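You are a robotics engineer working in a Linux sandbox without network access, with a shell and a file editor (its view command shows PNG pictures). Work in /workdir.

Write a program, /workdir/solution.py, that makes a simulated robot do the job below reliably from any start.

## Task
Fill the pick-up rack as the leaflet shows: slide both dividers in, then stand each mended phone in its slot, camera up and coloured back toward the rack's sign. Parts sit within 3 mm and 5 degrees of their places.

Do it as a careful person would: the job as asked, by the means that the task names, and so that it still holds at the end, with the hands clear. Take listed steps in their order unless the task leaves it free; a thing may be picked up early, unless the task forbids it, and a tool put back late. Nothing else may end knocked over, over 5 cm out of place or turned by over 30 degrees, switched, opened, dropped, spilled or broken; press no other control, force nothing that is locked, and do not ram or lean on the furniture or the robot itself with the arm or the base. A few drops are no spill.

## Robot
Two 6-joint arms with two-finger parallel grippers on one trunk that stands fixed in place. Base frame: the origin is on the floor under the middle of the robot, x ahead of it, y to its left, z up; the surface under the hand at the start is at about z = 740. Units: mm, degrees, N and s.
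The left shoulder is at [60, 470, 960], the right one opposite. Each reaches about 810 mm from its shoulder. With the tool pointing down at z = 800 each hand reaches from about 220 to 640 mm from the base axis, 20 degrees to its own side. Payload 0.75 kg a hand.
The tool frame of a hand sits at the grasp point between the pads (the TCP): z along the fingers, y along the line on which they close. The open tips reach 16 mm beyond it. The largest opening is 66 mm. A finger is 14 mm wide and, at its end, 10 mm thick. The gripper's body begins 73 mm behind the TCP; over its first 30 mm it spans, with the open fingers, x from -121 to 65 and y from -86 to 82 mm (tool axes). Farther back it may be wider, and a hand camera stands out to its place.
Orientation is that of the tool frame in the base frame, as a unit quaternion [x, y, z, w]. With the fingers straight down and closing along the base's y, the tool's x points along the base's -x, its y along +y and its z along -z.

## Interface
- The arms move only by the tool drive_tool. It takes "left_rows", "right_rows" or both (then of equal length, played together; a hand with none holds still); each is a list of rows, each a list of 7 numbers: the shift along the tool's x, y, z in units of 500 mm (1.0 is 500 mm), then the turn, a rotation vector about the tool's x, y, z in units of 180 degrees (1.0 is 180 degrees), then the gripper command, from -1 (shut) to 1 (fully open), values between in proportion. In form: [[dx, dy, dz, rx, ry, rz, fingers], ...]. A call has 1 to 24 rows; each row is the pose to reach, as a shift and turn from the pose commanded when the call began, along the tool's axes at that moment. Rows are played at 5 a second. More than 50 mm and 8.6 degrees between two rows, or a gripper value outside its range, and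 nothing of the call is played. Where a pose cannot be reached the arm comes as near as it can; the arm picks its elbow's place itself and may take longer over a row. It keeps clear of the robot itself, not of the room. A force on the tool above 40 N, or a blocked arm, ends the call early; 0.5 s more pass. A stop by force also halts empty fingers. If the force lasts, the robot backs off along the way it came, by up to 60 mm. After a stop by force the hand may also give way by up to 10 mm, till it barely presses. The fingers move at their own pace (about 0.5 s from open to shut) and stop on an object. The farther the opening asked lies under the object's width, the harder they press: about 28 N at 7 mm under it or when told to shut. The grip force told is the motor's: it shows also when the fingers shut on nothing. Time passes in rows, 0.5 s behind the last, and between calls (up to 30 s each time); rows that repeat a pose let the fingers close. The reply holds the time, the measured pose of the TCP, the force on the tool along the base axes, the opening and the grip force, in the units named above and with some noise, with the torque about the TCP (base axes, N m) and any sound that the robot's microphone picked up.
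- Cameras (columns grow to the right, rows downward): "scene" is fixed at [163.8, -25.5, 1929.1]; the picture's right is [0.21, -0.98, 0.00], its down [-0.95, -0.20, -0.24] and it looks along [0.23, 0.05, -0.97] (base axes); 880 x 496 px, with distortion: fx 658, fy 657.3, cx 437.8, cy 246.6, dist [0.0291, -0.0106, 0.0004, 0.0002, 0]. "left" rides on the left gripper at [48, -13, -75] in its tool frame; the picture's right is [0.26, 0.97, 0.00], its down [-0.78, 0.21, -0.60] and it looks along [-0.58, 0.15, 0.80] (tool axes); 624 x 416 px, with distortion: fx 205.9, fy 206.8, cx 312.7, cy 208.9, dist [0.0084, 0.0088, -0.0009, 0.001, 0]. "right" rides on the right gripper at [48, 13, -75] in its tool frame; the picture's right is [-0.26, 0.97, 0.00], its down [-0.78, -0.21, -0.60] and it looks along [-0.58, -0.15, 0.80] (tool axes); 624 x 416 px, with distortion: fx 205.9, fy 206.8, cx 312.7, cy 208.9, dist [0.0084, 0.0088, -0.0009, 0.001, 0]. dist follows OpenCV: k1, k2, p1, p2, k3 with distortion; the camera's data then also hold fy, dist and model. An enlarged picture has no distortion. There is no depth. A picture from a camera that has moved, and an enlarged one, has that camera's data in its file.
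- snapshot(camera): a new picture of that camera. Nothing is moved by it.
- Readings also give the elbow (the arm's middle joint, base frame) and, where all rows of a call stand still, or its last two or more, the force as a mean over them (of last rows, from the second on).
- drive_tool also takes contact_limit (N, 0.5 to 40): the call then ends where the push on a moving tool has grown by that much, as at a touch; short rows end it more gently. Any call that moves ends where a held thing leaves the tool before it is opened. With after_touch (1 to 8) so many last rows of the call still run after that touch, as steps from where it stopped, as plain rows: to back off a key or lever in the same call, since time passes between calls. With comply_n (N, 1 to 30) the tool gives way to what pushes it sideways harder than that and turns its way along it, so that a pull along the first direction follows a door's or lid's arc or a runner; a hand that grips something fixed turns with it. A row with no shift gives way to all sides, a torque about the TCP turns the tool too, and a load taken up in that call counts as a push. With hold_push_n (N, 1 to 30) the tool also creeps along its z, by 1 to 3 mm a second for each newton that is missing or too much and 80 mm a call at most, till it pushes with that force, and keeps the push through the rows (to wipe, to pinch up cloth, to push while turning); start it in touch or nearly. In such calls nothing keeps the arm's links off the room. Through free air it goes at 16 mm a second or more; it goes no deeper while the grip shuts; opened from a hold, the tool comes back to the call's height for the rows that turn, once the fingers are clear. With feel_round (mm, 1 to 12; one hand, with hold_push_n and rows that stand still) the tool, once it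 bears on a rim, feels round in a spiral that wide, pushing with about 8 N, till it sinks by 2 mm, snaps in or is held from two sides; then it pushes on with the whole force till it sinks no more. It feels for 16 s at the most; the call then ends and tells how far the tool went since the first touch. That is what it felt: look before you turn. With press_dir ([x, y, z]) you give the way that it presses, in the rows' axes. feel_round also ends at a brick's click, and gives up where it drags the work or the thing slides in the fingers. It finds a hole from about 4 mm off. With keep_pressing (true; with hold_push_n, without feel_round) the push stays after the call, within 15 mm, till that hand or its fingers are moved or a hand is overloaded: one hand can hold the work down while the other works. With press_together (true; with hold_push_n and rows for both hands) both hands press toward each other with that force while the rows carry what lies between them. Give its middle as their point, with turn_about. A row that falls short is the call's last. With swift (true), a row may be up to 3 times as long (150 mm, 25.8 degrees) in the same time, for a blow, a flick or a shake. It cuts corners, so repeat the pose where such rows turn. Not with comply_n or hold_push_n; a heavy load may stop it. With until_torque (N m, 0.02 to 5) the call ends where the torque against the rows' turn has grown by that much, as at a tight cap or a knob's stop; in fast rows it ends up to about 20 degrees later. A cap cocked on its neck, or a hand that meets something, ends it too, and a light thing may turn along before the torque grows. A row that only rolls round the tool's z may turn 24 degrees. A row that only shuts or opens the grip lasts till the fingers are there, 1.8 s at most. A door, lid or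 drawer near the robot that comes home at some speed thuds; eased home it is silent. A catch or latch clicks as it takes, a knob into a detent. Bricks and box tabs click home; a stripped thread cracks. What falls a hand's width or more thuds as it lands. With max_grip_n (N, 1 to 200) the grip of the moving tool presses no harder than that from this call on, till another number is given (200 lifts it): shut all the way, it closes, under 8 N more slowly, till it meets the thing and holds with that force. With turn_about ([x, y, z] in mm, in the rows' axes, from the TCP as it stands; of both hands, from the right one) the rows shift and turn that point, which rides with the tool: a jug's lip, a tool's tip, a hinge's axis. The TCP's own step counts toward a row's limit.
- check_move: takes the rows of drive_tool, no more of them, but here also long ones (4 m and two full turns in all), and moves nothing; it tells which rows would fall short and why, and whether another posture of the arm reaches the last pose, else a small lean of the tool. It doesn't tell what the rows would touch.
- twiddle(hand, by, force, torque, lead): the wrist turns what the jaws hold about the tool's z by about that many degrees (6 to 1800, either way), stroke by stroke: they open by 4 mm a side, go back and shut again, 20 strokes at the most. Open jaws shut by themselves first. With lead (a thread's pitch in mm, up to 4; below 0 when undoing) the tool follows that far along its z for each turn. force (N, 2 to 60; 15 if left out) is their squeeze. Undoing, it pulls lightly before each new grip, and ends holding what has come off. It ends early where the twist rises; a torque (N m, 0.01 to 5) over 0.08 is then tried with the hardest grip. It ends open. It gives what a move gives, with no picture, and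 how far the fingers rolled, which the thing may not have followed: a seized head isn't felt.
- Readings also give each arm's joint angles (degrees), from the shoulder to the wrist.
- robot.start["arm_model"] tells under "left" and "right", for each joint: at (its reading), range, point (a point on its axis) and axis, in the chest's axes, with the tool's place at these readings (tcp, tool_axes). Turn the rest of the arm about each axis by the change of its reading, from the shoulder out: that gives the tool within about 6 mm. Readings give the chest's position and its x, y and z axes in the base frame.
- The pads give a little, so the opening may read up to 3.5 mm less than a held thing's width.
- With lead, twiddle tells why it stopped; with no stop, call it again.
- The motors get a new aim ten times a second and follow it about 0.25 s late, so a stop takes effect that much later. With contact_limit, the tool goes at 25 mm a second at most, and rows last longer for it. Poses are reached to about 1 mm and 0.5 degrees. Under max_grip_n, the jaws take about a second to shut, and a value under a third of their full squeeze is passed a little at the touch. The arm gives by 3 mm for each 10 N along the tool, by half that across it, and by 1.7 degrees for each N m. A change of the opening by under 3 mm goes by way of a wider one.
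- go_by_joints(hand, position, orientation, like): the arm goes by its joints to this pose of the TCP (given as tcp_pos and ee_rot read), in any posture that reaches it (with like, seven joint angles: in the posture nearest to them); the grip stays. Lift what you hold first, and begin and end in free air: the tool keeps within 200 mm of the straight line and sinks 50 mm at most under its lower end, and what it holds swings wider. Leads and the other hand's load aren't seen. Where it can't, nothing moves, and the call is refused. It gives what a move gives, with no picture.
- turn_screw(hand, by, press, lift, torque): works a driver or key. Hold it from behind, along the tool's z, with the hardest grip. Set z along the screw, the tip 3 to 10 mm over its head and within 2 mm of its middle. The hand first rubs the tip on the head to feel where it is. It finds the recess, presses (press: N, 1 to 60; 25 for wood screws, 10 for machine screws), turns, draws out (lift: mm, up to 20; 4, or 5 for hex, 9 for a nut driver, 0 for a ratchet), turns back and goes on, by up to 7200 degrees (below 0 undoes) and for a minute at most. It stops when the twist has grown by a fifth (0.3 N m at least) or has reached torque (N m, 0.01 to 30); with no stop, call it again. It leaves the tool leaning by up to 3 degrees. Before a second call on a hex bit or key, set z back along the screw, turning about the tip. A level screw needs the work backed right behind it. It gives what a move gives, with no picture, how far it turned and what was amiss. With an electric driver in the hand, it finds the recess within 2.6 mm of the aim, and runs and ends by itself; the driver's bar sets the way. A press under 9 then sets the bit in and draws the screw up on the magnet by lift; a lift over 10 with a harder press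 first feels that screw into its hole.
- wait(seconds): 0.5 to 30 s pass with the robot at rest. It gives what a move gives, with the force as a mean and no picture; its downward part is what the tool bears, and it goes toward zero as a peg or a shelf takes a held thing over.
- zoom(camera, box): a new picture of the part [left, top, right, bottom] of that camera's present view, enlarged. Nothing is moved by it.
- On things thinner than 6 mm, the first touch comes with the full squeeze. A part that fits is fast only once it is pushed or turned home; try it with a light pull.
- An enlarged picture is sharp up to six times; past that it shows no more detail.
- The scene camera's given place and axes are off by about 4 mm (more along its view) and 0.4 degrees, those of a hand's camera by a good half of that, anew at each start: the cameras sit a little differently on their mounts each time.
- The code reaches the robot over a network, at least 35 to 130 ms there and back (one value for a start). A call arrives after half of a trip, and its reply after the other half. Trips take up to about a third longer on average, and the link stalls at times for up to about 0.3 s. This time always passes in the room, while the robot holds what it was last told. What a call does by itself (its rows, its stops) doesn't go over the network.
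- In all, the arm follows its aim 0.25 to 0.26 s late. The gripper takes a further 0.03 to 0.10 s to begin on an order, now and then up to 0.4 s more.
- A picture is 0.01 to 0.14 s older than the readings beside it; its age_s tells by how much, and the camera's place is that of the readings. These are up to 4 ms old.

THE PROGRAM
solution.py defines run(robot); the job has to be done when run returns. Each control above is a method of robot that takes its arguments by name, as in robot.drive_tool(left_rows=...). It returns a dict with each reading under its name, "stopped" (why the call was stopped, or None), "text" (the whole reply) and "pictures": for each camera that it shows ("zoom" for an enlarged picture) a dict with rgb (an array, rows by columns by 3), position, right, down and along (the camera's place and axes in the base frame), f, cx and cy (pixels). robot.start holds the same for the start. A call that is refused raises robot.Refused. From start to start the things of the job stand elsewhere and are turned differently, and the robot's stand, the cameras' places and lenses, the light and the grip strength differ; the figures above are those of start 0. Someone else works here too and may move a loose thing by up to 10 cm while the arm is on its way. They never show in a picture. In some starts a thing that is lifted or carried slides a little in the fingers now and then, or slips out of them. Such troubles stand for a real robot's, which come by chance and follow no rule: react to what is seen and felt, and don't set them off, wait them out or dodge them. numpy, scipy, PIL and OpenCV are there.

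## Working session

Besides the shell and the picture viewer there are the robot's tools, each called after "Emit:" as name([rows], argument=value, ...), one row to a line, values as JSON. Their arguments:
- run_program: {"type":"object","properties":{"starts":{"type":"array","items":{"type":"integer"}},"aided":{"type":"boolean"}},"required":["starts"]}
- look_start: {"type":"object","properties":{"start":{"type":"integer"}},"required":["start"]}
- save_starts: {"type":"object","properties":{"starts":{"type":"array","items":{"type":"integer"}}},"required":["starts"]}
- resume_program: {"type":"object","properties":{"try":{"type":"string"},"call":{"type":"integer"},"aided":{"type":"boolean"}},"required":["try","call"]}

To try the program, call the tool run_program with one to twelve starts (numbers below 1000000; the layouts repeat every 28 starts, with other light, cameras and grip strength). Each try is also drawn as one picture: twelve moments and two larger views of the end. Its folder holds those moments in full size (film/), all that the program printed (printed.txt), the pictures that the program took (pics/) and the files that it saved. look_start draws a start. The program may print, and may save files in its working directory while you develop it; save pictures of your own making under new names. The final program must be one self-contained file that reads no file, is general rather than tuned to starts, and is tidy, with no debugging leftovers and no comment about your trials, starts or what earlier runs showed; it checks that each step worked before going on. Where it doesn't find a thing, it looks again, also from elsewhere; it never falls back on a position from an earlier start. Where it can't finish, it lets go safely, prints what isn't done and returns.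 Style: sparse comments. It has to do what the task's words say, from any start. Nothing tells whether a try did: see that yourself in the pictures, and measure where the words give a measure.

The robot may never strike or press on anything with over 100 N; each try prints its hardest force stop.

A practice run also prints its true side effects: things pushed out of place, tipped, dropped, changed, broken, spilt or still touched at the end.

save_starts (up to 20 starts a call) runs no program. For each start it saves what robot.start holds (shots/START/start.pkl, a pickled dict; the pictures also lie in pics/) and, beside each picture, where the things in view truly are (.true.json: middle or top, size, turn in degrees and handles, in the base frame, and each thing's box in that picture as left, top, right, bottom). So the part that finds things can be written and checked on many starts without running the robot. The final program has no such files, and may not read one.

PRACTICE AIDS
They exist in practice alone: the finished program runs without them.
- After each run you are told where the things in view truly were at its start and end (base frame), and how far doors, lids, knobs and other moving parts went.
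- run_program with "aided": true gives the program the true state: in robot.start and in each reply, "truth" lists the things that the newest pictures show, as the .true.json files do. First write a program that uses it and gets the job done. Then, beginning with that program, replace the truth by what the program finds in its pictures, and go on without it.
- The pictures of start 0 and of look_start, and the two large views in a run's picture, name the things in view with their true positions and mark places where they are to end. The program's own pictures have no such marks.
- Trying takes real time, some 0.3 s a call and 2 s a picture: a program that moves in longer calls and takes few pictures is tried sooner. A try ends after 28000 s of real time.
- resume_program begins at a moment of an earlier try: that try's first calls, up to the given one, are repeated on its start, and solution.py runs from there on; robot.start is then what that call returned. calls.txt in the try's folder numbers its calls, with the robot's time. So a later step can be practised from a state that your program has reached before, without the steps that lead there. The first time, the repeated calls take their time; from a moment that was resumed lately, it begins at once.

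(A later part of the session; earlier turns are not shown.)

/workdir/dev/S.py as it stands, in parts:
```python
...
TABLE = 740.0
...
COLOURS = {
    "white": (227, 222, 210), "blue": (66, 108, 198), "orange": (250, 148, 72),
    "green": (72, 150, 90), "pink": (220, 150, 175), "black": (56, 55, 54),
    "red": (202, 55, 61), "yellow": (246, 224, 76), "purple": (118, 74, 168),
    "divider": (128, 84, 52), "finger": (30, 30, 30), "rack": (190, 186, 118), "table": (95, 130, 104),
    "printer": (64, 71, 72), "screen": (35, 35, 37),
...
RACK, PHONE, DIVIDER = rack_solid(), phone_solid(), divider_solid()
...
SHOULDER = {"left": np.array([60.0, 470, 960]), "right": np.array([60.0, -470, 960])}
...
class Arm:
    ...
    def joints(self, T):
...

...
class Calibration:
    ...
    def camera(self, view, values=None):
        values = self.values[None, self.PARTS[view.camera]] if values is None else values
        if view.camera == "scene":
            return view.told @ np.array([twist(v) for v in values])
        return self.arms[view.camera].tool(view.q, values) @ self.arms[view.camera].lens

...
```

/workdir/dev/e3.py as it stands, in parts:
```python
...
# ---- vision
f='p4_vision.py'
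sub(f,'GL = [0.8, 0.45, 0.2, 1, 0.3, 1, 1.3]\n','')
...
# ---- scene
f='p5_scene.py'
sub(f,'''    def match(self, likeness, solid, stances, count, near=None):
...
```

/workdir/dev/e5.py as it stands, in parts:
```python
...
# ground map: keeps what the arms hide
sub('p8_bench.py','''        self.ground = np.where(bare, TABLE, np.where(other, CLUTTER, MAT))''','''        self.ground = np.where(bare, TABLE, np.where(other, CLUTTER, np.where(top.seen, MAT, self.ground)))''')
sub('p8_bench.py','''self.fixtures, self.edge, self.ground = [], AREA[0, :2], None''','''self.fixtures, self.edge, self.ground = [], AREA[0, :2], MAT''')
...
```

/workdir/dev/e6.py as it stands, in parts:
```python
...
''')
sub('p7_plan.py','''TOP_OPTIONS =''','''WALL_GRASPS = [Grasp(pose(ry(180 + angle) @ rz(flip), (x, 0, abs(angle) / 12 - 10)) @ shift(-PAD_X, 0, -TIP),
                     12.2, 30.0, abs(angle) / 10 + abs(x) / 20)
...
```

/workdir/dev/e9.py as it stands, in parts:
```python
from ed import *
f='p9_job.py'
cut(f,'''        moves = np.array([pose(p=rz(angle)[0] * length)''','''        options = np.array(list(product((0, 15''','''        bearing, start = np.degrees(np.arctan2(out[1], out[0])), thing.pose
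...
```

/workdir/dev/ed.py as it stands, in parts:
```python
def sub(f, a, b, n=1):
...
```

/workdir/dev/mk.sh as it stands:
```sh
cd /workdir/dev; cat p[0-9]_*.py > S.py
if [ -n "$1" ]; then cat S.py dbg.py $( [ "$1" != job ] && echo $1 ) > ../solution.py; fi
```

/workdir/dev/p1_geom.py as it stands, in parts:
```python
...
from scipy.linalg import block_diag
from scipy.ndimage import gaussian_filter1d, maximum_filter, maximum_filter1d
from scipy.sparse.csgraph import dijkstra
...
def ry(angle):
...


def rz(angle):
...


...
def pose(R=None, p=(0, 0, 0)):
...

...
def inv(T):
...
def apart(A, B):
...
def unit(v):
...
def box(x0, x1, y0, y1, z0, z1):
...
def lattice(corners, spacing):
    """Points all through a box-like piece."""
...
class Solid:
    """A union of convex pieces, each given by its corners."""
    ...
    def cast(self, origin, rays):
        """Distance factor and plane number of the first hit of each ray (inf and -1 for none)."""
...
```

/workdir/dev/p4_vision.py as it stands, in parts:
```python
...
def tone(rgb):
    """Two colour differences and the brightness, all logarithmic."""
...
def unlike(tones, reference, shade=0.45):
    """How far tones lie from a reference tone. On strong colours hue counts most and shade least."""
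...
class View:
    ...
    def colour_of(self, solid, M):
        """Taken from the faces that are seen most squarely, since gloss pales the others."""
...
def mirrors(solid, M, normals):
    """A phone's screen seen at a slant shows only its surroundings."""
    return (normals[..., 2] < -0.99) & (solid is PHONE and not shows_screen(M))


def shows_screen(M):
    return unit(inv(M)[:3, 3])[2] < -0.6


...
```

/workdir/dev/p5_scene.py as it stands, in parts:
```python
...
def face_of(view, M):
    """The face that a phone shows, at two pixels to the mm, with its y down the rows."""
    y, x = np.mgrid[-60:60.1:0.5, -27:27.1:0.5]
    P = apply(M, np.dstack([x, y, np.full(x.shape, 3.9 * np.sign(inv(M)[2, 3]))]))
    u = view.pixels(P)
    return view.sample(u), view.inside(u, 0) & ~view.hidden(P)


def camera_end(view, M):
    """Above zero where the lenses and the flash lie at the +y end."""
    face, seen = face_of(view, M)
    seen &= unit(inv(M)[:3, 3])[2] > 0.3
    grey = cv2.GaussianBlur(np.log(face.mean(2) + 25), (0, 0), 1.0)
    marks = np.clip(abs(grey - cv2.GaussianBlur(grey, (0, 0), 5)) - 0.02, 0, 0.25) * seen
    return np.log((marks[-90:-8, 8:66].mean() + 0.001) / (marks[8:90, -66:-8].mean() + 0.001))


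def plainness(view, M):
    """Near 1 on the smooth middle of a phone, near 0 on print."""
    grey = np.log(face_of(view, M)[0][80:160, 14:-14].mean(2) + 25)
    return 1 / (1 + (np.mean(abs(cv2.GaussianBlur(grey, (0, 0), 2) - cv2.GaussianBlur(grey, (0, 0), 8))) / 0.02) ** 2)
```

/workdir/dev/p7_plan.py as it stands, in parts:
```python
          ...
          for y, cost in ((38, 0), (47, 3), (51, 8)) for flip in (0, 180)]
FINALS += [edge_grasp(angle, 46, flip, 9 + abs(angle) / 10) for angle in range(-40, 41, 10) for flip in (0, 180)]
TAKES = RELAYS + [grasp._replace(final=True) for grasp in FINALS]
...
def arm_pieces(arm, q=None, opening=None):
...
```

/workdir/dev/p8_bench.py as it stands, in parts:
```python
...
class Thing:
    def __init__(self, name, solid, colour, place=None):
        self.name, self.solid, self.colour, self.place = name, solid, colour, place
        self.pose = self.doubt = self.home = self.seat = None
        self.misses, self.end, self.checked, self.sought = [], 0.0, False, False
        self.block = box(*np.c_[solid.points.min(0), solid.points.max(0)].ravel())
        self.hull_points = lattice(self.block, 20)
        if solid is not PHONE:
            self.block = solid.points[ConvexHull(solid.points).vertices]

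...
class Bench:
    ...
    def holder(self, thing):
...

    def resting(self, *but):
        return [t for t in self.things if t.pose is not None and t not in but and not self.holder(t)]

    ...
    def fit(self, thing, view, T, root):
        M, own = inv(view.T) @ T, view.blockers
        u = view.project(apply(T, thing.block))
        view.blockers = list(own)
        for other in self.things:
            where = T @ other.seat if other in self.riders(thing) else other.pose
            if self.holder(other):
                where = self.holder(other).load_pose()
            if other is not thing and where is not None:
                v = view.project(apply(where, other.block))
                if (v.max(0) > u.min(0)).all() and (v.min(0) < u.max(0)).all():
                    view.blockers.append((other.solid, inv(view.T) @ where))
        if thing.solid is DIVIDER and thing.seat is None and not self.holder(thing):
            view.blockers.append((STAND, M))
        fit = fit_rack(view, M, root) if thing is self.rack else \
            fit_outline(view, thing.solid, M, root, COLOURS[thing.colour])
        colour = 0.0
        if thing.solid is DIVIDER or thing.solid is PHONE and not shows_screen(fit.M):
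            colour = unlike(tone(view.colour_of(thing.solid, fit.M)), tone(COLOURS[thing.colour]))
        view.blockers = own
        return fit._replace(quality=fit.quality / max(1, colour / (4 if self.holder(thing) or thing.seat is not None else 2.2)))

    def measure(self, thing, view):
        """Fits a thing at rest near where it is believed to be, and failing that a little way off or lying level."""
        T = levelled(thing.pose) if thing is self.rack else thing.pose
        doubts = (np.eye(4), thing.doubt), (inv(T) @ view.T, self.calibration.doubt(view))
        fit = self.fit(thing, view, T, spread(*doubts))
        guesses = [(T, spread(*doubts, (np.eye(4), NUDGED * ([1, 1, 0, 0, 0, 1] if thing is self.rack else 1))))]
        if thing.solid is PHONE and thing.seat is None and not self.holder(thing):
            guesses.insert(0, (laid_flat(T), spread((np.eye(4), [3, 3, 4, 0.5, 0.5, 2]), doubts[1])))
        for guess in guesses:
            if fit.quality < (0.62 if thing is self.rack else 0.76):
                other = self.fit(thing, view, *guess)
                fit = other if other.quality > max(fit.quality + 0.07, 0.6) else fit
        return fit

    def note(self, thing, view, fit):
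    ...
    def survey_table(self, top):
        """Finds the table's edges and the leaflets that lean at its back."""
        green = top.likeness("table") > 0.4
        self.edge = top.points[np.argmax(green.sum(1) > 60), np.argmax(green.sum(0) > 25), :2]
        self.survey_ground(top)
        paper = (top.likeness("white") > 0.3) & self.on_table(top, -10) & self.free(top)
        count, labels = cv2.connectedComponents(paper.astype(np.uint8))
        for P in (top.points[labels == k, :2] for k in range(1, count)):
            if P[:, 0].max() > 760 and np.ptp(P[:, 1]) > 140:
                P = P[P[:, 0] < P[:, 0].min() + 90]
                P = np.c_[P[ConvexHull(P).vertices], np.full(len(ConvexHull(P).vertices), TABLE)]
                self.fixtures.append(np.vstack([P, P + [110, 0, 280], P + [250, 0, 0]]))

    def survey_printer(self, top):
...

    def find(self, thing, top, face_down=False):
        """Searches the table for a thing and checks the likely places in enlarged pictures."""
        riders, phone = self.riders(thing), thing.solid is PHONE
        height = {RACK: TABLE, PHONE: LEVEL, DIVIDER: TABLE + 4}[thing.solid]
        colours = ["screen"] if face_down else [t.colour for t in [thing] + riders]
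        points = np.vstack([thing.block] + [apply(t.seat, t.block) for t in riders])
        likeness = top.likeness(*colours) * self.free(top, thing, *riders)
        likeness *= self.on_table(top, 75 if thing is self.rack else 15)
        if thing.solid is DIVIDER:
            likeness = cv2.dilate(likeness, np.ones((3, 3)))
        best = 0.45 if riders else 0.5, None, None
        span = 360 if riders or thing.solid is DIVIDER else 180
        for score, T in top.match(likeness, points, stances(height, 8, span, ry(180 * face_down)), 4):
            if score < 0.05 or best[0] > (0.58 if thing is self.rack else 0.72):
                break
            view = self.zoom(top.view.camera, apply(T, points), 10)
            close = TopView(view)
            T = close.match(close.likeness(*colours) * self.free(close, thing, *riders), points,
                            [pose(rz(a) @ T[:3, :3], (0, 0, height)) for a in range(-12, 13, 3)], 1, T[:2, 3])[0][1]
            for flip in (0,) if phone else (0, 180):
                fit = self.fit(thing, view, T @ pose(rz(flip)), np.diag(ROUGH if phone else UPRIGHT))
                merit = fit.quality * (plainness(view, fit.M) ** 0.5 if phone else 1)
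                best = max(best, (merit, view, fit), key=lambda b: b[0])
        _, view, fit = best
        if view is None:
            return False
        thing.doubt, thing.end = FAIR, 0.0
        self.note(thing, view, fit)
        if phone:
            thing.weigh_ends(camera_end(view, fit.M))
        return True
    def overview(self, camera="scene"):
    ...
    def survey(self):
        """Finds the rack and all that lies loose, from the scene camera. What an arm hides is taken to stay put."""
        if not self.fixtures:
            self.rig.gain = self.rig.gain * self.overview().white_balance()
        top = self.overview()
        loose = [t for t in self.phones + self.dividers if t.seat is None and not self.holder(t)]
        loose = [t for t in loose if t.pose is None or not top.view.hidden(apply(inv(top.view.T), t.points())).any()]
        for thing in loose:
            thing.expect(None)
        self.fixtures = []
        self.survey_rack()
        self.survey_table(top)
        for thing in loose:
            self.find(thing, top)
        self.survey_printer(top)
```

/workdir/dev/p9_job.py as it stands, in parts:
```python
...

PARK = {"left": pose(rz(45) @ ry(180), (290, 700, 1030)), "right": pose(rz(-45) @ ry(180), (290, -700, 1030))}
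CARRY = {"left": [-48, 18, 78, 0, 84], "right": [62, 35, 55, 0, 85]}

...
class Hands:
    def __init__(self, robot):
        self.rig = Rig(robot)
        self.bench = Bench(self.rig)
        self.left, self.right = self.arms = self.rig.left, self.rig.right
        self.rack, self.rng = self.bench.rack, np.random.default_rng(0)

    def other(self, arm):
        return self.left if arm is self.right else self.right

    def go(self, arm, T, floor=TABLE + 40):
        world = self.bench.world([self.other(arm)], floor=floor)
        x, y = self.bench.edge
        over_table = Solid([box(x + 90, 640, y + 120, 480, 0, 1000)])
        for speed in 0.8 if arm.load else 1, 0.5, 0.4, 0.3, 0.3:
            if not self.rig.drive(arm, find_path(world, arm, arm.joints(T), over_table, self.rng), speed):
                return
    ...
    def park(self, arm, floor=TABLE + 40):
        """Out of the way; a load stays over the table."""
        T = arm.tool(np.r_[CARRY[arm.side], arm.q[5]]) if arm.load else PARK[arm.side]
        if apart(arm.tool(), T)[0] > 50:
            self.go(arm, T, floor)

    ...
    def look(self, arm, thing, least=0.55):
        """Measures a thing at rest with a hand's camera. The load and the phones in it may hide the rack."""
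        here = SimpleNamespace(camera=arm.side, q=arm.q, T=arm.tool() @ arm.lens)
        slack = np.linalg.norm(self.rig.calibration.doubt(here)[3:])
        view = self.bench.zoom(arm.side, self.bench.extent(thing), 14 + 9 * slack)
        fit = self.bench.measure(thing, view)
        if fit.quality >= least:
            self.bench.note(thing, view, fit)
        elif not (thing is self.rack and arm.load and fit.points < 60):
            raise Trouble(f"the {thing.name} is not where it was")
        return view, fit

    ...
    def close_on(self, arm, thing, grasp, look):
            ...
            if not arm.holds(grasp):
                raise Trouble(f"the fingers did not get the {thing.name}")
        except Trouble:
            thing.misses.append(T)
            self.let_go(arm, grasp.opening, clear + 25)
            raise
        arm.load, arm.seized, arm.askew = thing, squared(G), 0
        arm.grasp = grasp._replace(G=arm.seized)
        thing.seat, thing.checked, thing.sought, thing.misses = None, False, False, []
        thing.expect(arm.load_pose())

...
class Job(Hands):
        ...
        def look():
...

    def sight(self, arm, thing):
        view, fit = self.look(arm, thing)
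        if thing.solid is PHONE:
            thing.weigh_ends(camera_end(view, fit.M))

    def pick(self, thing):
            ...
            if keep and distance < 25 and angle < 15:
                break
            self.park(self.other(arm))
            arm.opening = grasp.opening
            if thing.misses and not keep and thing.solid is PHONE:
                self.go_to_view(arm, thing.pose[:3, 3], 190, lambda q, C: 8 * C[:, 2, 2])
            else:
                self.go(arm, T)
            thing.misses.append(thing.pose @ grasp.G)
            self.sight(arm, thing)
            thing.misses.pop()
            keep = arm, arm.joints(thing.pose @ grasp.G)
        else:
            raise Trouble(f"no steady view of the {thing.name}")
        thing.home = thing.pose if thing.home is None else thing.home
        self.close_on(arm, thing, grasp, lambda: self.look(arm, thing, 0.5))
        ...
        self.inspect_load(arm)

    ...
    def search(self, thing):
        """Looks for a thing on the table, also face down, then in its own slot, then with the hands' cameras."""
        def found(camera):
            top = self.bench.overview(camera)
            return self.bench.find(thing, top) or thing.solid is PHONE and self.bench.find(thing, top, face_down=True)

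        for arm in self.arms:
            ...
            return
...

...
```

```bash
cd /workdir/dev; cat > e1.py <<'E'
from ed import *
sub('p4_vision.py','''    """A phone's screen seen at a slant shows only its surroundings."""
    return (normals[..., 2] < -0.99) & (solid is PHONE and not shows_screen(M))


def shows_screen(M):
    return unit(inv(M)[:3, 3])[2] < -0.6
''','''    """A phone's screen seen nearly edge on shows only its surroundings."""
    return (normals[..., 2] < -0.99) & (solid is PHONE and aspect(M) > -0.3)


def aspect(M):
    """1 where a phone turns its back to the camera, -1 where it turns its screen."""
    return unit(inv(M)[:3, 3])[2]
''')
sub('p5_scene.py','seen &= unit(inv(M)[:3, 3])[2] > 0.3','seen &= aspect(M) > 0.3')
sub('p5_scene.py','3.9 * np.sign(inv(M)[2, 3])','3.9 * np.sign(aspect(M))')
sub('p5_scene.py','''    grey = np.log(face_of(view, M)[0][80:160, 14:-14].mean(2) + 25)
    return 1 / (1 + (np.mean(abs(cv2.GaussianBlur(grey, (0, 0), 2) - cv2.GaussianBlur(grey, (0, 0), 8))) / 0.02) ** 2)''',
'''    face, seen = (part[80:160, 14:-14] for part in face_of(view, M))
    grey, seen = np.log(face.mean(2) + 25), minimum_filter(seen, 41)
    marks = abs(cv2.GaussianBlur(grey, (0, 0), 2) - cv2.GaussianBlur(grey, (0, 0), 8))
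    return 1 / (1 + (marks[seen].mean() / 0.02) ** 2) if seen.any() else 0.6''')
sub('p1_geom.py','maximum_filter1d','maximum_filter1d, minimum_filter')
sub('p8_bench.py','''        colour = 0.0
        if thing.solid is DIVIDER or thing.solid is PHONE and not shows_screen(fit.M):
            colour = unlike(tone(view.colour_of(thing.solid, fit.M)), tone(COLOURS[thing.colour]))
        view.blockers = own
        return fit._replace(quality=fit.quality / max(1, colour / (4 if self.holder(thing) or thing.seat is not None else 2.2)))
''','''        if thing.solid is DIVIDER or thing.solid is PHONE and aspect(fit.M) > -0.6:
            fit = fit._replace(quality=fit.quality / self.off_colour(thing, tone(view.colour_of(thing.solid, fit.M))))
        view.blockers = own
        return fit

    def off_colour(self, thing, seen):
        """1 for a fitting colour, else more. A loose phone must look more like itself than like any other."""
        far = unlike(seen, tone(COLOURS[thing.colour]))
        if not self.loose(thing):
            return max(1, far / 4)
        nearest = min(unlike(seen, tone(COLOURS[phone.colour])) for phone in self.phones)
        return max(1, far / 2.2, 0.5 + 2.5 * (far - nearest) if thing.solid is PHONE else 0)
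''')
sub('p8_bench.py','''    def resting(self, *but):''','''    def loose(self, thing):
        return thing.seat is None and not self.holder(thing)

    def resting(self, *but):''')
sub('p8_bench.py','if thing.solid is DIVIDER and thing.seat is None and not self.holder(thing):','if thing.solid is DIVIDER and self.loose(thing):')
sub('p8_bench.py','if thing.solid is PHONE and thing.seat is None and not self.holder(thing):','if thing.solid is PHONE and self.loose(thing):')
sub('p8_bench.py','if t.seat is None and not self.holder(t)]','if self.loose(t)]')
sub('p8_bench.py','self.misses, self.end, self.checked, self.sought = [], 0.0, False, False','self.misses, self.blanks, self.end, self.checked, self.sought = [], [], 0.0, False, False')
sub('p8_bench.py','def find(self, thing, top, face_down=False):','def find(self, thing, top, least=0.5, face_down=False):')
sub('p8_bench.py','best = 0.45 if riders else 0.5, None, None','best = least - 0.05 * bool(riders), None, None')
sub('p8_bench.py','if score < 0.05 or best[0] > (0.58 if thing is self.rack else 0.72):','if score < 0.05 or best[1] and best[0] > (0.58 if thing is self.rack else 0.72):')
sub('p8_bench.py','''                best = max(best, (merit''','''                if view.camera == "scene":
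                    merit *= 0.7 ** sum(apart(blank, view.T @ fit.M)[0] < 20 for blank in thing.blanks)
                best = max(best, (merit''')
sub('p8_bench.py','''        for thing in loose:
            self.find(thing, top)
''','''        for least, thing in product((0.7, 0.5), loose):
            if thing.pose is None:
                self.find(thing, top, least)
''')
sub('p8_bench.py','''                P = P[P[:, 0] < P[:, 0].min() + 90]
                P = np.c_[P[ConvexHull(P).vertices], np.full(len(ConvexHull(P).vertices), TABLE)]
                self.fixtures.append(np.vstack([P, P + [110, 0, 280], P + [250, 0, 0]]))
''','''                # Only the sheet's foot is on the table: the straight front edge of what shows.
                turns = [rz(angle)[:2, :2] for angle in range(-16, 17, 2)]
                R, foot = max(((R, Q[Q[:, 0] < Q[:, 0].min() + 15]) for R, Q in zip(turns, P @ turns)),
                              key=lambda option: len(option[1]))
                (x, right), left = foot.min(0), foot[:, 1].max()
                sheet = [(x + back, y, TABLE + up) for back, up in ((0, 0), (110, 280), (250, 0))
                         for y in (right - 10, left + 10)]
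                self.fixtures.append(np.array(sheet) @ block_diag(R.T, 1))
''')
sub('p9_job.py','''PARK = {"left": pose(rz(45) @ ry(180), (290, 700, 1030)), "right": pose(rz(-45) @ ry(180), (290, -700, 1030))}
''','')
sub('p9_job.py','''        self.rack, self.rng = self.bench.rack, np.random.default_rng(0)
''','''        self.rack, self.rng = self.bench.rack, np.random.default_rng(0)
        self.berths = {arm: self.berth(arm) for arm in self.arms}

    def berth(self, arm):
        """Where an empty hand waits: swung outward, as far as it takes to give the scene camera a free view."""
        eye, shoulder = self.rig.cameras["scene"].T[:3, 3], SHOULDER[arm.side]
        rays = lattice(box(215, 700, -580, 480, TABLE, TABLE), 15) - eye
        poses = [pose(rz(np.copysign(swing, shoulder[1])), shoulder) @ pose(ry(180), (325, 0, 70))
                 for swing in (45, 70, 90, 110)]
        return min(poses, key=lambda T: np.sum(Solid(arm_pieces(arm, arm.joints(T))).cast(eye, rays)[0] < 1))
''')
sub('p9_job.py','if arm.load else PARK[arm.side]','if arm.load else self.berths[arm]')
sub('p9_job.py','''            self.bench.note(thing, view, fit)
        elif not (thing is self.rack and arm.load and fit.points < 60):
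            raise Trouble''','''            self.bench.note(thing, view, fit)
        elif not (thing is self.rack and arm.load and fit.points < 60):
            raise Trouble''')
sub('p9_job.py','''            thing.misses.append(thing.pose @ grasp.G)
            self.sight(arm, thing)
            thing.misses.pop()
''','''            self.sight(arm, thing, grasp)
''')
sub('p9_job.py','''    def sight(self, arm, thing):
        view, fit = self.look(arm, thing)
''','''    def sight(self, arm, thing, grasp):
        try:
            view, fit = self.look(arm, thing)
        except Trouble:
            thing.misses.append(thing.pose @ grasp.G)
            thing.blanks.append(thing.pose)
            raise
''')
sub('p9_job.py','thing.seat, thing.checked, thing.sought, thing.misses = None, False, False, []','thing.seat, thing.checked, thing.sought, thing.misses, thing.blanks = None, False, False, [], []')
sub('p9_job.py','''        """Looks for a thing on the table, also face down, then in its own slot, then with the hands' cameras."""
        def found(camera):
            top = self.bench.overview(camera)
            return self.bench.find(thing, top) or thing.solid is PHONE and self.bench.find(thing, top, face_down=True)
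''','''        """Looks for a thing on the table, then with the hands' cameras. Once handled, it may be face down or seated."""
        def found(camera):
            top, sides = self.bench.overview(camera), 1 + (thing.solid is PHONE and thing.home is not None)
            return any(self.bench.find(thing, top, face_down=side) for side in range(sides))
''')
sub('p7_plan.py','flip, 9 + abs(angle) / 10)','flip, 20 + abs(angle) / 10)')
E
cat ed.py; python3 e1.py; grep -n 'PARK\|shows_screen' p*.py fake.py t17.py | cut -c1-100; head -22 p1_geom.py; grep -c 'wide final' ../runs/02[01]_start*/dbg.txt | tr '\n' ' '
```

```text
def sub(f, a, b, n=1):
    s=open(f).read(); assert s.count(a)==n, (f,a[:70],s.count(a)); open(f,'w').write(s.replace(a,b))
def cut(f, start, end, new):
    s=open(f).read(); assert s.count(start)==1,(start,s.count(start)); i=s.index(start); j=s.index(end,i+1) if end else len(s); open(f,'w').write(s[:i]+new+s[j:])
t17.py:20:            for a in j.arms: a.load=None; a.q=a.aim=a.joints(PARK[a.side]); r.T[a.side]=PA
from collections import namedtuple
from functools import cached_property, lru_cache
from itertools import product
from types import SimpleNamespace

import cv2
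import numpy as np
from scipy.fft import irfft2, next_fast_len, rfft2
from scipy.linalg import block_diag
from scipy.ndimage import gaussian_filter1d, maximum_filter, maximum_filter1d, minimum_filter
from scipy.sparse.csgraph import dijkstra
from scipy.spatial import ConvexHull
from scipy.spatial.transform import Rotation

# ---------------------------------------------------------------- poses


def rot(vector):
    return cv2.Rodrigues(np.radians(np.asarray(vector, float)))[0]


def rx(angle):
../runs/020_start0/dbg.txt:0 ../runs/020_start11/dbg.txt:0 ../runs/020_start8/dbg.txt:0 ../runs/021_start28/dbg.txt:0 ../runs/021_start29/dbg.txt:1 ../runs/021_start30/dbg.txt:1 ../runs/021_start32/dbg.txt:1 ../runs/021_start33/dbg.txt:0 ../runs/021_start34/dbg.txt:3 ../runs/021_start36/dbg.txt:0 ../runs/021_start37/dbg.txt:0 ../runs/021_start38/dbg.txt:0 ../runs/021_start39/dbg.txt:0 ../runs/021_start40/dbg.txt:0 ../runs/021_start41/dbg.txt:0 
```

```bash
cd /workdir/dev; sed -i 's/PARK\[a.side\]/j.berths[a]/g' t17.py; sh mk.sh; for s in 28 29 33 34 36 37 39 40 41; do echo "== $s $(tail -1 ../runs/021_start$s/printed.txt | cut -c1-60)"; grep -n -E '^[A-Z]|STOPPED' ../runs/021_start$s/dbg.txt | cut -c1-110 | tr '\n' ';'; echo; done
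```

```text
== 28 calls 812 real 1465 sim 1054.1
168:Trying again: the right divider is not to be seen.;577:Trying again: the fingers do not get round the pink phone.;600:Trying again: the fingers do not get round the pink phone.;623:Trying again: the fingers do not get round the pink phone.;1254:The rack is filled.;
== 29 calls 601 real 1101 sim 851.1
944:The rack is filled.;
== 33 calls 766 real 1422 sim 1041.3
1165:Trying again: the purple phone does not go home.;1239:Trying again: the fingers do not get round the black phone.;1358:The rack is filled.;
== 34 calls 714 real 1242 sim 975.2
1144:The rack is filled.;
== 36 calls 846 real 1473 sim 1150.0
493:Trying again: the fingers do not get round the black phone.;521:Trying again: the fingers do not get round the black phone.;546:Trying again: the fingers do not get round the black phone.;1257:The rack is filled.;
== 37 calls 792 real 1519 sim 1164.7
406:Trying again: the black phone is not where it was.;440:Trying again: the fingers do not get round the black phone.;453:Trying again: no place for the left camera to look from.;463:Trying again: no place for the left camera to look from.;966:  STOPPED 679 stopped in row 1 (right hand): the force on the tool passed its limit at 40 N (the readings ;967:Trying again: the right hand has met something.;1187:The rack is filled.;
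== 39 calls 1422 real 2274 sim 1994.8
686:Trying again: the green phone is not where it was.;1080:Trying again: the fingers did not get the yellow phone.;1813:Trying again: the rack is not where it was.;1870:Trying again: the red phone is not where it was.;2758:The rack is filled.;
== 40 calls 614 real 1148 sim 866.6
530:Trying again: the fingers do not get round the black phone.;556:Trying again: the fingers do not get round the black phone.;941:The rack is filled.;
== 41 calls 731 real 1264 sim 1006.0
1085:The rack is filled.;
```

```bash
cd /workdir/dev; p(){ sed -n "$2" ../runs/021_start$1/dbg.txt | grep -v ' scene ' | sed -e 's/  */ /g' -e 's/\[ /[/g' -e 's/\. / /g' | cut -c1-160; echo; }; p 28 '562,577p;588,600p;634,648p'; p 36 '478,493p;508,521p;560,575p'; p 40 '515,530p;542,556p;570,584p'
```

```text
 CHECK orange phone [0.6 -0.8 0 ] 1.0 mm 0.1 deg TRUE [-0 -1.1 -0.5] tilt 90
 CHECK black phone [-0.3 0.2 -0 ] 0.4 mm 0.2 deg TRUE [-0.2 -0.9 -0.5] tilt 90
 > pick 438 t 531.2 pink phone
 go c439-440 left at [305.3 359.7 836.4] q [-22 6 130 -6 51 -109.] off [0.6 -1.1 -1.6 0.1 0.4 -0.1] w 66.2
 f308 c441 left pink phone q 0.90 n 151 col 0.6 plain 1.00 end 3.23 d [-0.6 -1.5 -2.1 -0.4 0.6 0.5] err [-1.4 2.7 -3.4] yaw 0.7 (tilt 9/9)
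 line c442 left off [0.5 -0.5 0.2 0 0.1 0.3] F [2.2 -0.2 7.2] w 66.2
 f309 c443 left pink phone q 0.90 n 145 col 0.5 plain 0.96 end 3.39 d [0.2 -0.2 0.4 -0.1 -0.2 -0 ] err [-1.6 3 -3 ] yaw 0.7 (tilt 9/9)
 line c444 left off [0.5 0.2 -0 0.1 -0.2 0.1] F [1.6 0.4 6.1] w 66.2
 line c445 left off [1.1 -0.9 -4 0.5 0.2 0.1] F [0.2 1.8 21.6] w 64.4
 line c446 left off [0.8 -0.2 -3.7 0.4 0.2 0.1] F [-0.6 1.7 22.7] w 64.4
 grip c446 left 66.0 w 64.4 0.1
 line c447 left off [0.9 0.2 1.9 -0.1 -0 -0.2] F [-1.4 -1 -10.9] w 66.4
Trying again: the fingers do not get round the pink phone.
 > pick 456 t 551.2 pink phone
 go c457-458 left at [342 399 845.9] q [-5 15 118 -16 67 -14.] off [-0.5 0.5 0.2 0.1 -0.2 0 ] w 66.4
 f317 c459 left pink phone q 0.93 n 148 col 0.6 plain 1.00 end 3.35 d [-0.6 -1.9 -3.3 -0 0.6 0.6] err [-1.4 2.9 -4.5] yaw 0.9 (tilt 10/9)
 go c459-460 left at [305.6 347.2 835.2] q [-25 7 129 -6 51 -112.] off [1.6 -0.3 -0.5 -0.3 -0.1 0.2] w 66.4
 f318 c461 left pink phone q 0.90 n 151 col 0.6 plain 0.99 end 3.23 d [0.6 0.2 1.1 -0.5 0.1 -0.2] err [-1.9 2.9 -3.4] yaw 0.7 (tilt 9/9)
 line c462 left off [1.3 -0.2 -1 0.2 -0.1 -0.1] F [0.8 -1.6 6.5] w 66.4
 f319 c463 left pink phone q 0.90 n 145 col 0.4 plain 0.96 end 3.39 d [-0.4 0.5 0.4 -0.1 -0.2 0 ] err [-1.5 2.5 -2.9] yaw 0.6 (tilt 9/9)
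 line c464 left off [0.3 -0.6 -0.4 0.3 0 0.3] F [2.7 -1.2 6.5] w 66.4
 line c465 left off [0.1 -2.4 -4 0.6 0.2 -0.1] F [1.7 0.6 20.4] w 64.9
 line c466 left off [0.3 -2.3 -4 0.6 0.2 -0.1] F [-0.6 4.2 19.6] w 64.9
 grip c466 left 66.0 w 64.9 0.1
 line c467 left off [2 -2.5 0.5 -0 0 -0.2] F [-1.2 -1 -11.1] w 66.0
Trying again: the fingers do not get round the pink phone.
 > pick 496 t 605.2 pink phone
 go c497-498 left at [332.1 416.6 843.5] q [2 13 123 -23 64 -30.] off [0.1 -1.1 1.8 0.2 -0 -0.2] w 66.0
 f337 c499 left pink phone q 0.93 n 143 col 0.5 plain 0.99 end 3.34 d [-0.4 -1.4 -3.5 -0.2 0.8 0.6] err [-1.6 2.4 -4.7] yaw 1.2 (tilt 9/9)
 go c499-500 left at [305.3 346.5 835 ] q [-25 6 130 -6 50 -113.] off [0.5 0.6 0.2 -0 0.1 -0.1] w 66.0
 f338 c501 left pink phone q 0.90 n 150 col 0.5 plain 0.99 end 3.21 d [0.4 -0.2 1.7 -0.3 -0.1 -0.2] err [-2 2.9 -3.1] yaw 1.0 (tilt 9/9)
 go c501-502 left at [298.6 388 832.9] q [-19 2 136 -3 45 -109.] off [2.2 -2.1 -0.9 -0 0 -0.2] w 66.0
 f339 c503 left pink phone q 0.93 n 132 col 0.4 plain 0.99 end 3.61 d [-1 0.1 -0 0 -0.2 0 ] err [-1 2.8 -3.1] yaw 1.0 (tilt 9/9)
 line c504 left off [0.2 -2.4 -2 0.3 0 0.1] F [1.9 -1.4 7.5] w 66.0
 f340 c505 left pink phone q 0.94 n 123 col 0.4 plain 0.97 end 3.25 d [-0.1 -0 0.1 0.1 -0.1 -0 ] err [-0.9 2.9 -3 ] yaw 1.0 (tilt 9/9)
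 line c506 left off [-0.6 -0.3 -0.9 0.3 0.1 0 ] F [2.2 -1.3 7.3] w 66.0
 line c507 left off [-1 1.5 -0.4 0.2 0.2 -0.1] F [3 -0.5 7 ] w 66.0
 grip c508 left 0 w 58.7 22.6
 HOLD left wide tip [0 -15.2 -1 ] dir [0 -1.7 -9.9] q [-18 15 140 -4 29 -107.]
 line c509 left off [-0.9 0.7 1.8 -0 -0.2 -0.2] F [-0.1 0.5 -13 ] w 58.7
 f341 c510 left pink phone q 0.93 n 107 col 0.5 d [-0.3 0.1 -0.3 -0.3 2.6 0.2] err [-1 3.5 -3 ] yaw 1.0 (tilt 9/8)

 CHECK orange phone [-0.3 -0.2 0 ] 0.4 mm 0.2 deg TRUE [-2 -0.6 -0.5] tilt 90
 > draw_rack_near 371 t 491.7
 > pick 371 t 491.7 black phone
 go c372-373 left at [591.7 331 829.2] q [-14 48 59 -2 74 -6.] off [0.9 -1.7 -2.4 -0.1 0 -0.1] w 66.1
 f204 c374 left black phone q 0.81 n 157 col 0.4 plain 0.90 end 0.94 d [1.6 -6 -4.8 0.6 -2.3 0.5] err [4.1 -6 -4 ] yaw 1.5 (tilt 10/12)
 line c375 left off [-0.5 -0.3 -0.6 0.1 -0.1 -0.2] F [-24 3.7 2.9] w 66.1
 f205 c376 left black phone q 0.92 n 110 col 0.4 plain 0.77 end -0.73 d [-0.7 2.2 1.6 -0.7 0.8 -0.4] err [1.9 -5.9 -2.2] yaw 1.1 (tilt 11/12)
 line c377 left off [-0.9 0.8 -1.7 -0.3 -0.1 0.3] F [27.3 -6.1 -5.5] w 66.1
 line c378 left off [-1.4 1 -7.1 -0.1 -0.3 -0.2] F [-8.3 3 12.7] w 65.3
 line c379 left off [-1.6 1.1 -6.7 0.1 -0.4 0.7] F [6.9 0.7 15.3] w 65.7
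 grip c379 left 66.0 w 65.7 0.1
 line c380 left off [-0.8 0.4 1.8 0 -0.1 -0.6] F [-1.8 -0.7 -8 ] w 65.9
Trying again: the fingers do not get round the black phone.
 > pick 394 t 509.1 black phone
 go c395-397 left at [503.7 304.7 845.9] q [-30 25 105 41 42 95.] off [-1.8 -0.1 -0.5 -0 0 0.2] w 65.9
 f218 c398 left black phone q 0.85 n 192 col 0.5 plain 0.95 end 2.43 d [3 -1.2 -1 -3.6 5.4 -1.7] err [-0.4 -4.3 -0.5] yaw 0.3 (tilt 13/12)
 go c398-399 left at [604.2 329.5 829.4] q [-13 49 57 -2 72 -5.] off [1.2 0.4 2 0.1 0.1 0 ] w 65.9
 f219 c400 left black phone q 0.89 n 115 col 0.4 plain 0.86 end -0.80 d [0.1 -1.6 -2.5 0.2 -0.7 0.1] err [1.2 -5.1 -2.8] yaw 0.4 (tilt 12/12)
 line c401 left off [-2.4 2.6 -3.2 0 -0.7 -0.2] F [-4.3 1.5 2.9] w 65.9
 f220 c402 left black phone q 0.93 n 92 col 0.4 plain 0.79 end -0.79 d [-0.3 -0.7 0.3 0.8 -0.4 0.3] err [1.8 -5.5 -2.4] yaw 0.7 (tilt 12/12)
 line c403 left off [-0.4 0.2 0.7 0 0 -0.1] F [-26.7 8 2.6] w 65.9
 line c404 left off [0.1 -0.2 -3.6 0 0 -0.1] F [9.6 -1.6 10.9] w 65.8
 line c405 left off [0.1 -0.2 -3.6 0 0 0 ] F [0.6 -0.2 11.1] w 65.8
 grip c405 left 66.0 w 65.8 0.0
 line c406 left off [0 1.1 -1.8 -0 -0.2 -0.1] F [-3.9 0.9 -8.6] w 66.2
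Trying again: the fingers do not get round the black phone.
 go c443-445 left at [596.1 331.2 830 ] q [-13 40 75 -1 54 -6.] off [0.8 1.1 -0.4 0 0.2 -0.4] w 66.2
 f243 c446 left black phone q 0.89 n 98 col 0.4 plain 0.88 end -0.46 d [-0.5 -1.7 -1.9 0.3 0.1 0.1] err [1.6 -5.1 -1.8] yaw 0.3 (tilt 13/12)
 line c447 left off [-2.4 -0.5 -2.2 0.1 -0.5 0.2] F [-4.2 1.5 5.5] w 66.2
 f244 c448 left black phone q 0.91 n 92 col 0.5 plain 0.78 end -0.28 d [0.6 -0.4 -0.9 0.6 0 0.3] err [2.1 -4.8 -2.7] yaw 0.6 (tilt 13/12)
 line c449 left off [1.6 0.2 -0.1 -0.1 0.2 0.1] F [-21.3 4.8 2.3] w 66.2
 line c450 left off [0.3 0.4 -0.5 0.1 0.1 -0.2] F [-18.4 4.3 4.1] w 66.2
 line c451 left off [-0.9 1.3 -3.7 0 -0.1 -0.1] F [-23.7 5.6 10.4] w 66.1
 line c452 left off [-1.9 0.7 -3.1 -0.1 -0.2 0.1] F [-23.5 6.7 9.1] w 66.1
 grip c453 left 0 w 58.6 24.3
 HOLD left wide tip [0 -45 -5.5] dir [0 -1.8 -9.8] q [-13 50 71 -1 49 -6.]
 line c454 left off [2.8 0.8 4 -0.2 0.7 -0.1] F [-2.1 0.6 -10.4] w 58.6
 f245 c455 left black phone q 0.85 n 73 col 0.4 d [0 0.8 0.8 -0.4 11 -0.5] err [2 -5.5 -1.6] yaw -0.8 (tilt 11/12)
 f246 c455 left black phone q 0.87 n 71 col 0.4 d [0.3 2.5 1.3 -1.6 12.2 -0.9] err [0.3 -4.9 -1.2] yaw -1.3 (tilt 12/12)
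 > hand_over 455 t 604.7 left
 go c455-456 left at [503.5 70.5 876.8] q [-30 42 71 -47 54 -20.] off [1 1.3 2.3 -0.3 0.2 -0 ] w 58.6
 f247 c457 left black phone q 0.86 n 72 col 0.7 d [-0.2 0.6 1.1 0 10.7 -0.1] err [-0.3 -4.6 -1.9] yaw -1.0 (tilt 54/55)

 CHECK pink phone [0.2 0.3 0 ] 0.3 mm 0.1 deg TRUE [0 -0 -0.5] tilt 90
 > pick 369 t 499.8 black phone
 go c370-371 left at [620 273 833.6] q [-17 54 48 -6 73 -98.] off [0.5 0.2 -0.9 0.2 -0.3 -0.1] w 65.9
 f251 c372 left black phone q 0.90 n 131 col 0.8 plain 0.94 end 2.58 d [-0.8 -0.7 -4.8 0.4 2.8 -0.6] err [-0.9 -5.1 -6.9] yaw -0.9 (tilt 9/10)
 go c372-374 left at [621.2 267 831.2] q [-14 55 46 -17 74 89.] off [-0.8 -0.6 1.9 0.1 0.1 -0.2] w 65.9
 f252 c375 left black phone q 0.75 n 131 col 0.5 plain 0.73 end 2.77 d [-1.1 13.3 0.4 3.3 -2.3 -0.9] err [-1.7 -18.1 -4.5] yaw -2.3 (tilt 12/10)
 f253 c375 left black phone q 0.52 n 130 col 0.5 plain 0.76 end 2.13 d [1.5 17.1 8.8 1 -0 3.2] err [-4.7 -21.8 1.9] yaw 2.2 (tilt 1/10)
 f254 c375 left black phone q 0.73 n 132 col 0.5 plain 0.74 end 2.77 d [-1.2 13.8 -0.3 3.2 -2.5 -0.9] err [-1.6 -18.8 -5.1] yaw -2.3 (tilt 12/10)
 line c376 left off [-0.7 0.5 -0.7 -0.5 0.2 0 ] F [6.3 -1.4 4.8] w 65.9
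 f255 c377 left black phone q 0.76 n 112 col 0.5 plain 0.62 end 3.58 d [-0.2 -4.3 -0.3 -1.1 -0.5 0.6] err [-0.9 -14.1 -5.7] yaw -1.8 (tilt 11/10)
 line c378 left off [-0.2 0.5 -0.9 -0.2 0.1 -0.1] F [-27.5 8.2 2.9] w 65.9
 line c379 left off [-0.2 0.5 -2.4 -0 -0.1 -0.2] F [-24.4 8.3 8 ] w 65.9
 line c380 left off [-0.3 1.2 -2.4 -0.1 -0.1 0 ] F [-27.4 8.4 6.5] w 65.9
 grip c380 left 66.0 w 65.9 0.1
 line c381 left off [0.4 1.3 -1 -0.3 -0.1 -0 ] F [28.1 -8.4 -6 ] w 65.9
Trying again: the fingers do not get round the black phone.
 f262 c393 left black phone q 0.78 n 142 col 0.7 plain 0.97 end 2.47 d [-2.6 -0.3 -4.9 0.6 1.5 -0.5] err [0.8 -5.6 -7 ] yaw -1.1 (tilt 9/10)
 go c393-395 left at [627.4 286.3 829.9] q [-18 60 35 3 84 -101.] off [0.6 0.5 -0.1 -0.2 0.1 0.2] w 65.9
 f263 c396 left black phone q 0.90 n 127 col 0.7 plain 0.91 end 2.45 d [1.3 0.1 -0 -0.4 0.9 -0.2] err [-0.5 -5.6 -7 ] yaw -1.1 (tilt 8/10)
 go c396-398 left at [622.1 266.2 831.1] q [-14 56 45 -17 75 89.] off [0.1 -1.6 1.5 0.4 0.1 -0 ] w 65.9
 f264 c399 left black phone q 0.71 n 130 col 0.5 plain 0.74 end 2.78 d [-0.9 13.2 -0.1 3.2 -2 -0.6] err [-1.4 -18.6 -5.1] yaw -2.1 (tilt 12/10)
 f265 c399 left black phone q 0.52 n 131 col 0.5 plain 0.76 end 2.18 d [1.6 16.7 8.6 0.9 -0 3.3] err [-4.4 -21.8 1.6] yaw 2.2 (tilt 1/10)
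 f266 c399 left black phone q 0.73 n 133 col 0.5 plain 0.74 end 2.88 d [-1.2 14.9 -0.6 1.8 -1.8 -0 ] err [-1.4 -20.4 -5.3] yaw -1.4 (tilt 10/10)
 line c400 left off [-0.2 1.7 -2.6 -0.6 -0 -0.1] F [6 -1.4 4.9] w 65.9
 f267 c401 left black phone q 0.86 n 105 col 0.5 plain 0.64 end 3.38 d [-0.3 -9.6 0.7 -0.9 1.3 0.6] err [0.4 -9.2 -6.3] yaw -1.3 (tilt 11/10)
 line c402 left off [-3.3 1.3 -1.3 -0.1 -0.3 0.4] F [5.9 -0.2 5.7] w 65.9
 line c403 left off [-0 1.2 -5.2 -0.2 0 0 ] F [-28.5 10.7 10.5] w 65.9
 line c404 left off [0.4 0.7 -4.3 -0.1 0 0 ] F [-23.8 8.1 9.4] w 65.9
 grip c404 left 66.0 w 65.9 0.1
 line c405 left off [-0.7 2.2 -1.2 -0.4 0.2 0.1] F [25.9 -6.9 -6.7] w 65.9
Trying again: the fingers do not get round the black phone.
 f276 c417 left black phone q 0.76 n 189 col 0.6 plain 0.97 end 2.64 d [-2 -0 -5.4 0.6 2.4 -0.4] err [0.2 -5.9 -7.5] yaw -0.8 (tilt 9/10)
 go c417-419 left at [623.9 273.4 832.5] q [-16 57 42 -7 78 -97.] off [0.8 0.5 0.8 0 0 -0 ] w 65.9
 f277 c420 left black phone q 0.90 n 133 col 0.7 plain 0.93 end 2.44 d [0.8 -0 -0.6 -0.4 0.4 -0.1] err [-0.7 -5.9 -7.2] yaw -1.1 (tilt 9/10)
 line c421 left off [0.6 0.2 -0.5 0.1 -0 -0.1] F [-25.3 8.9 3.3] w 65.9
 f278 c422 left black phone q 0.86 n 147 col 0.8 plain 0.85 end 2.47 d [-0.1 0.5 2.4 0.3 0.2 -0.1] err [-0.7 -6.1 -4.7] yaw -1.1 (tilt 9/10)
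 line c423 left off [0.4 0 0.2 -0.2 0.1 -0.3] F [-23.4 8.3 4.7] w 65.9
 line c424 left off [1 -0.9 -2.3 0.1 0.1 -0 ] F [-28.5 10.7 3.8] w 65.9
 line c425 left off [0.5 -0.9 -2 0.3 0.3 0 ] F [-2.6 0.8 7.2] w 65.9
 grip c426 left 0 w 58.7 24.7
 HOLD left wide tip [-0 28.5 -1.6] dir [-0 0.1 -10 ] q [-19 64 40 -7 71 -98.]
 line c427 left off [-0.4 0.9 2.5 -0.4 -0 -0.3] F [-1.9 1.4 -9.7] w 58.7
 f279 c428 left black phone q 0.79 n 138 col 1.0 d [0.3 -0.4 0 -0.4 -3.7 -0.6] err [-1.2 -6 -5.3] yaw -0.2 (tilt 9/9)
 f280 c428 left black phone q 0.80 n 137 col 1.0 d [0.4 -0.5 -0.3 -0.4 -3.8 -0.6] err [-1.2 -5.9 -5.7] yaw -0.3 (tilt 8/9)
 > hand_over 428 t 594.9 left
 go c428-429 left at [420.9 -17 903 ] q [-47 41 62 -20 58 -120.] off [-0.5 -1.1 2.6 -0.1 -0.1 -0.1] w 58.7
```

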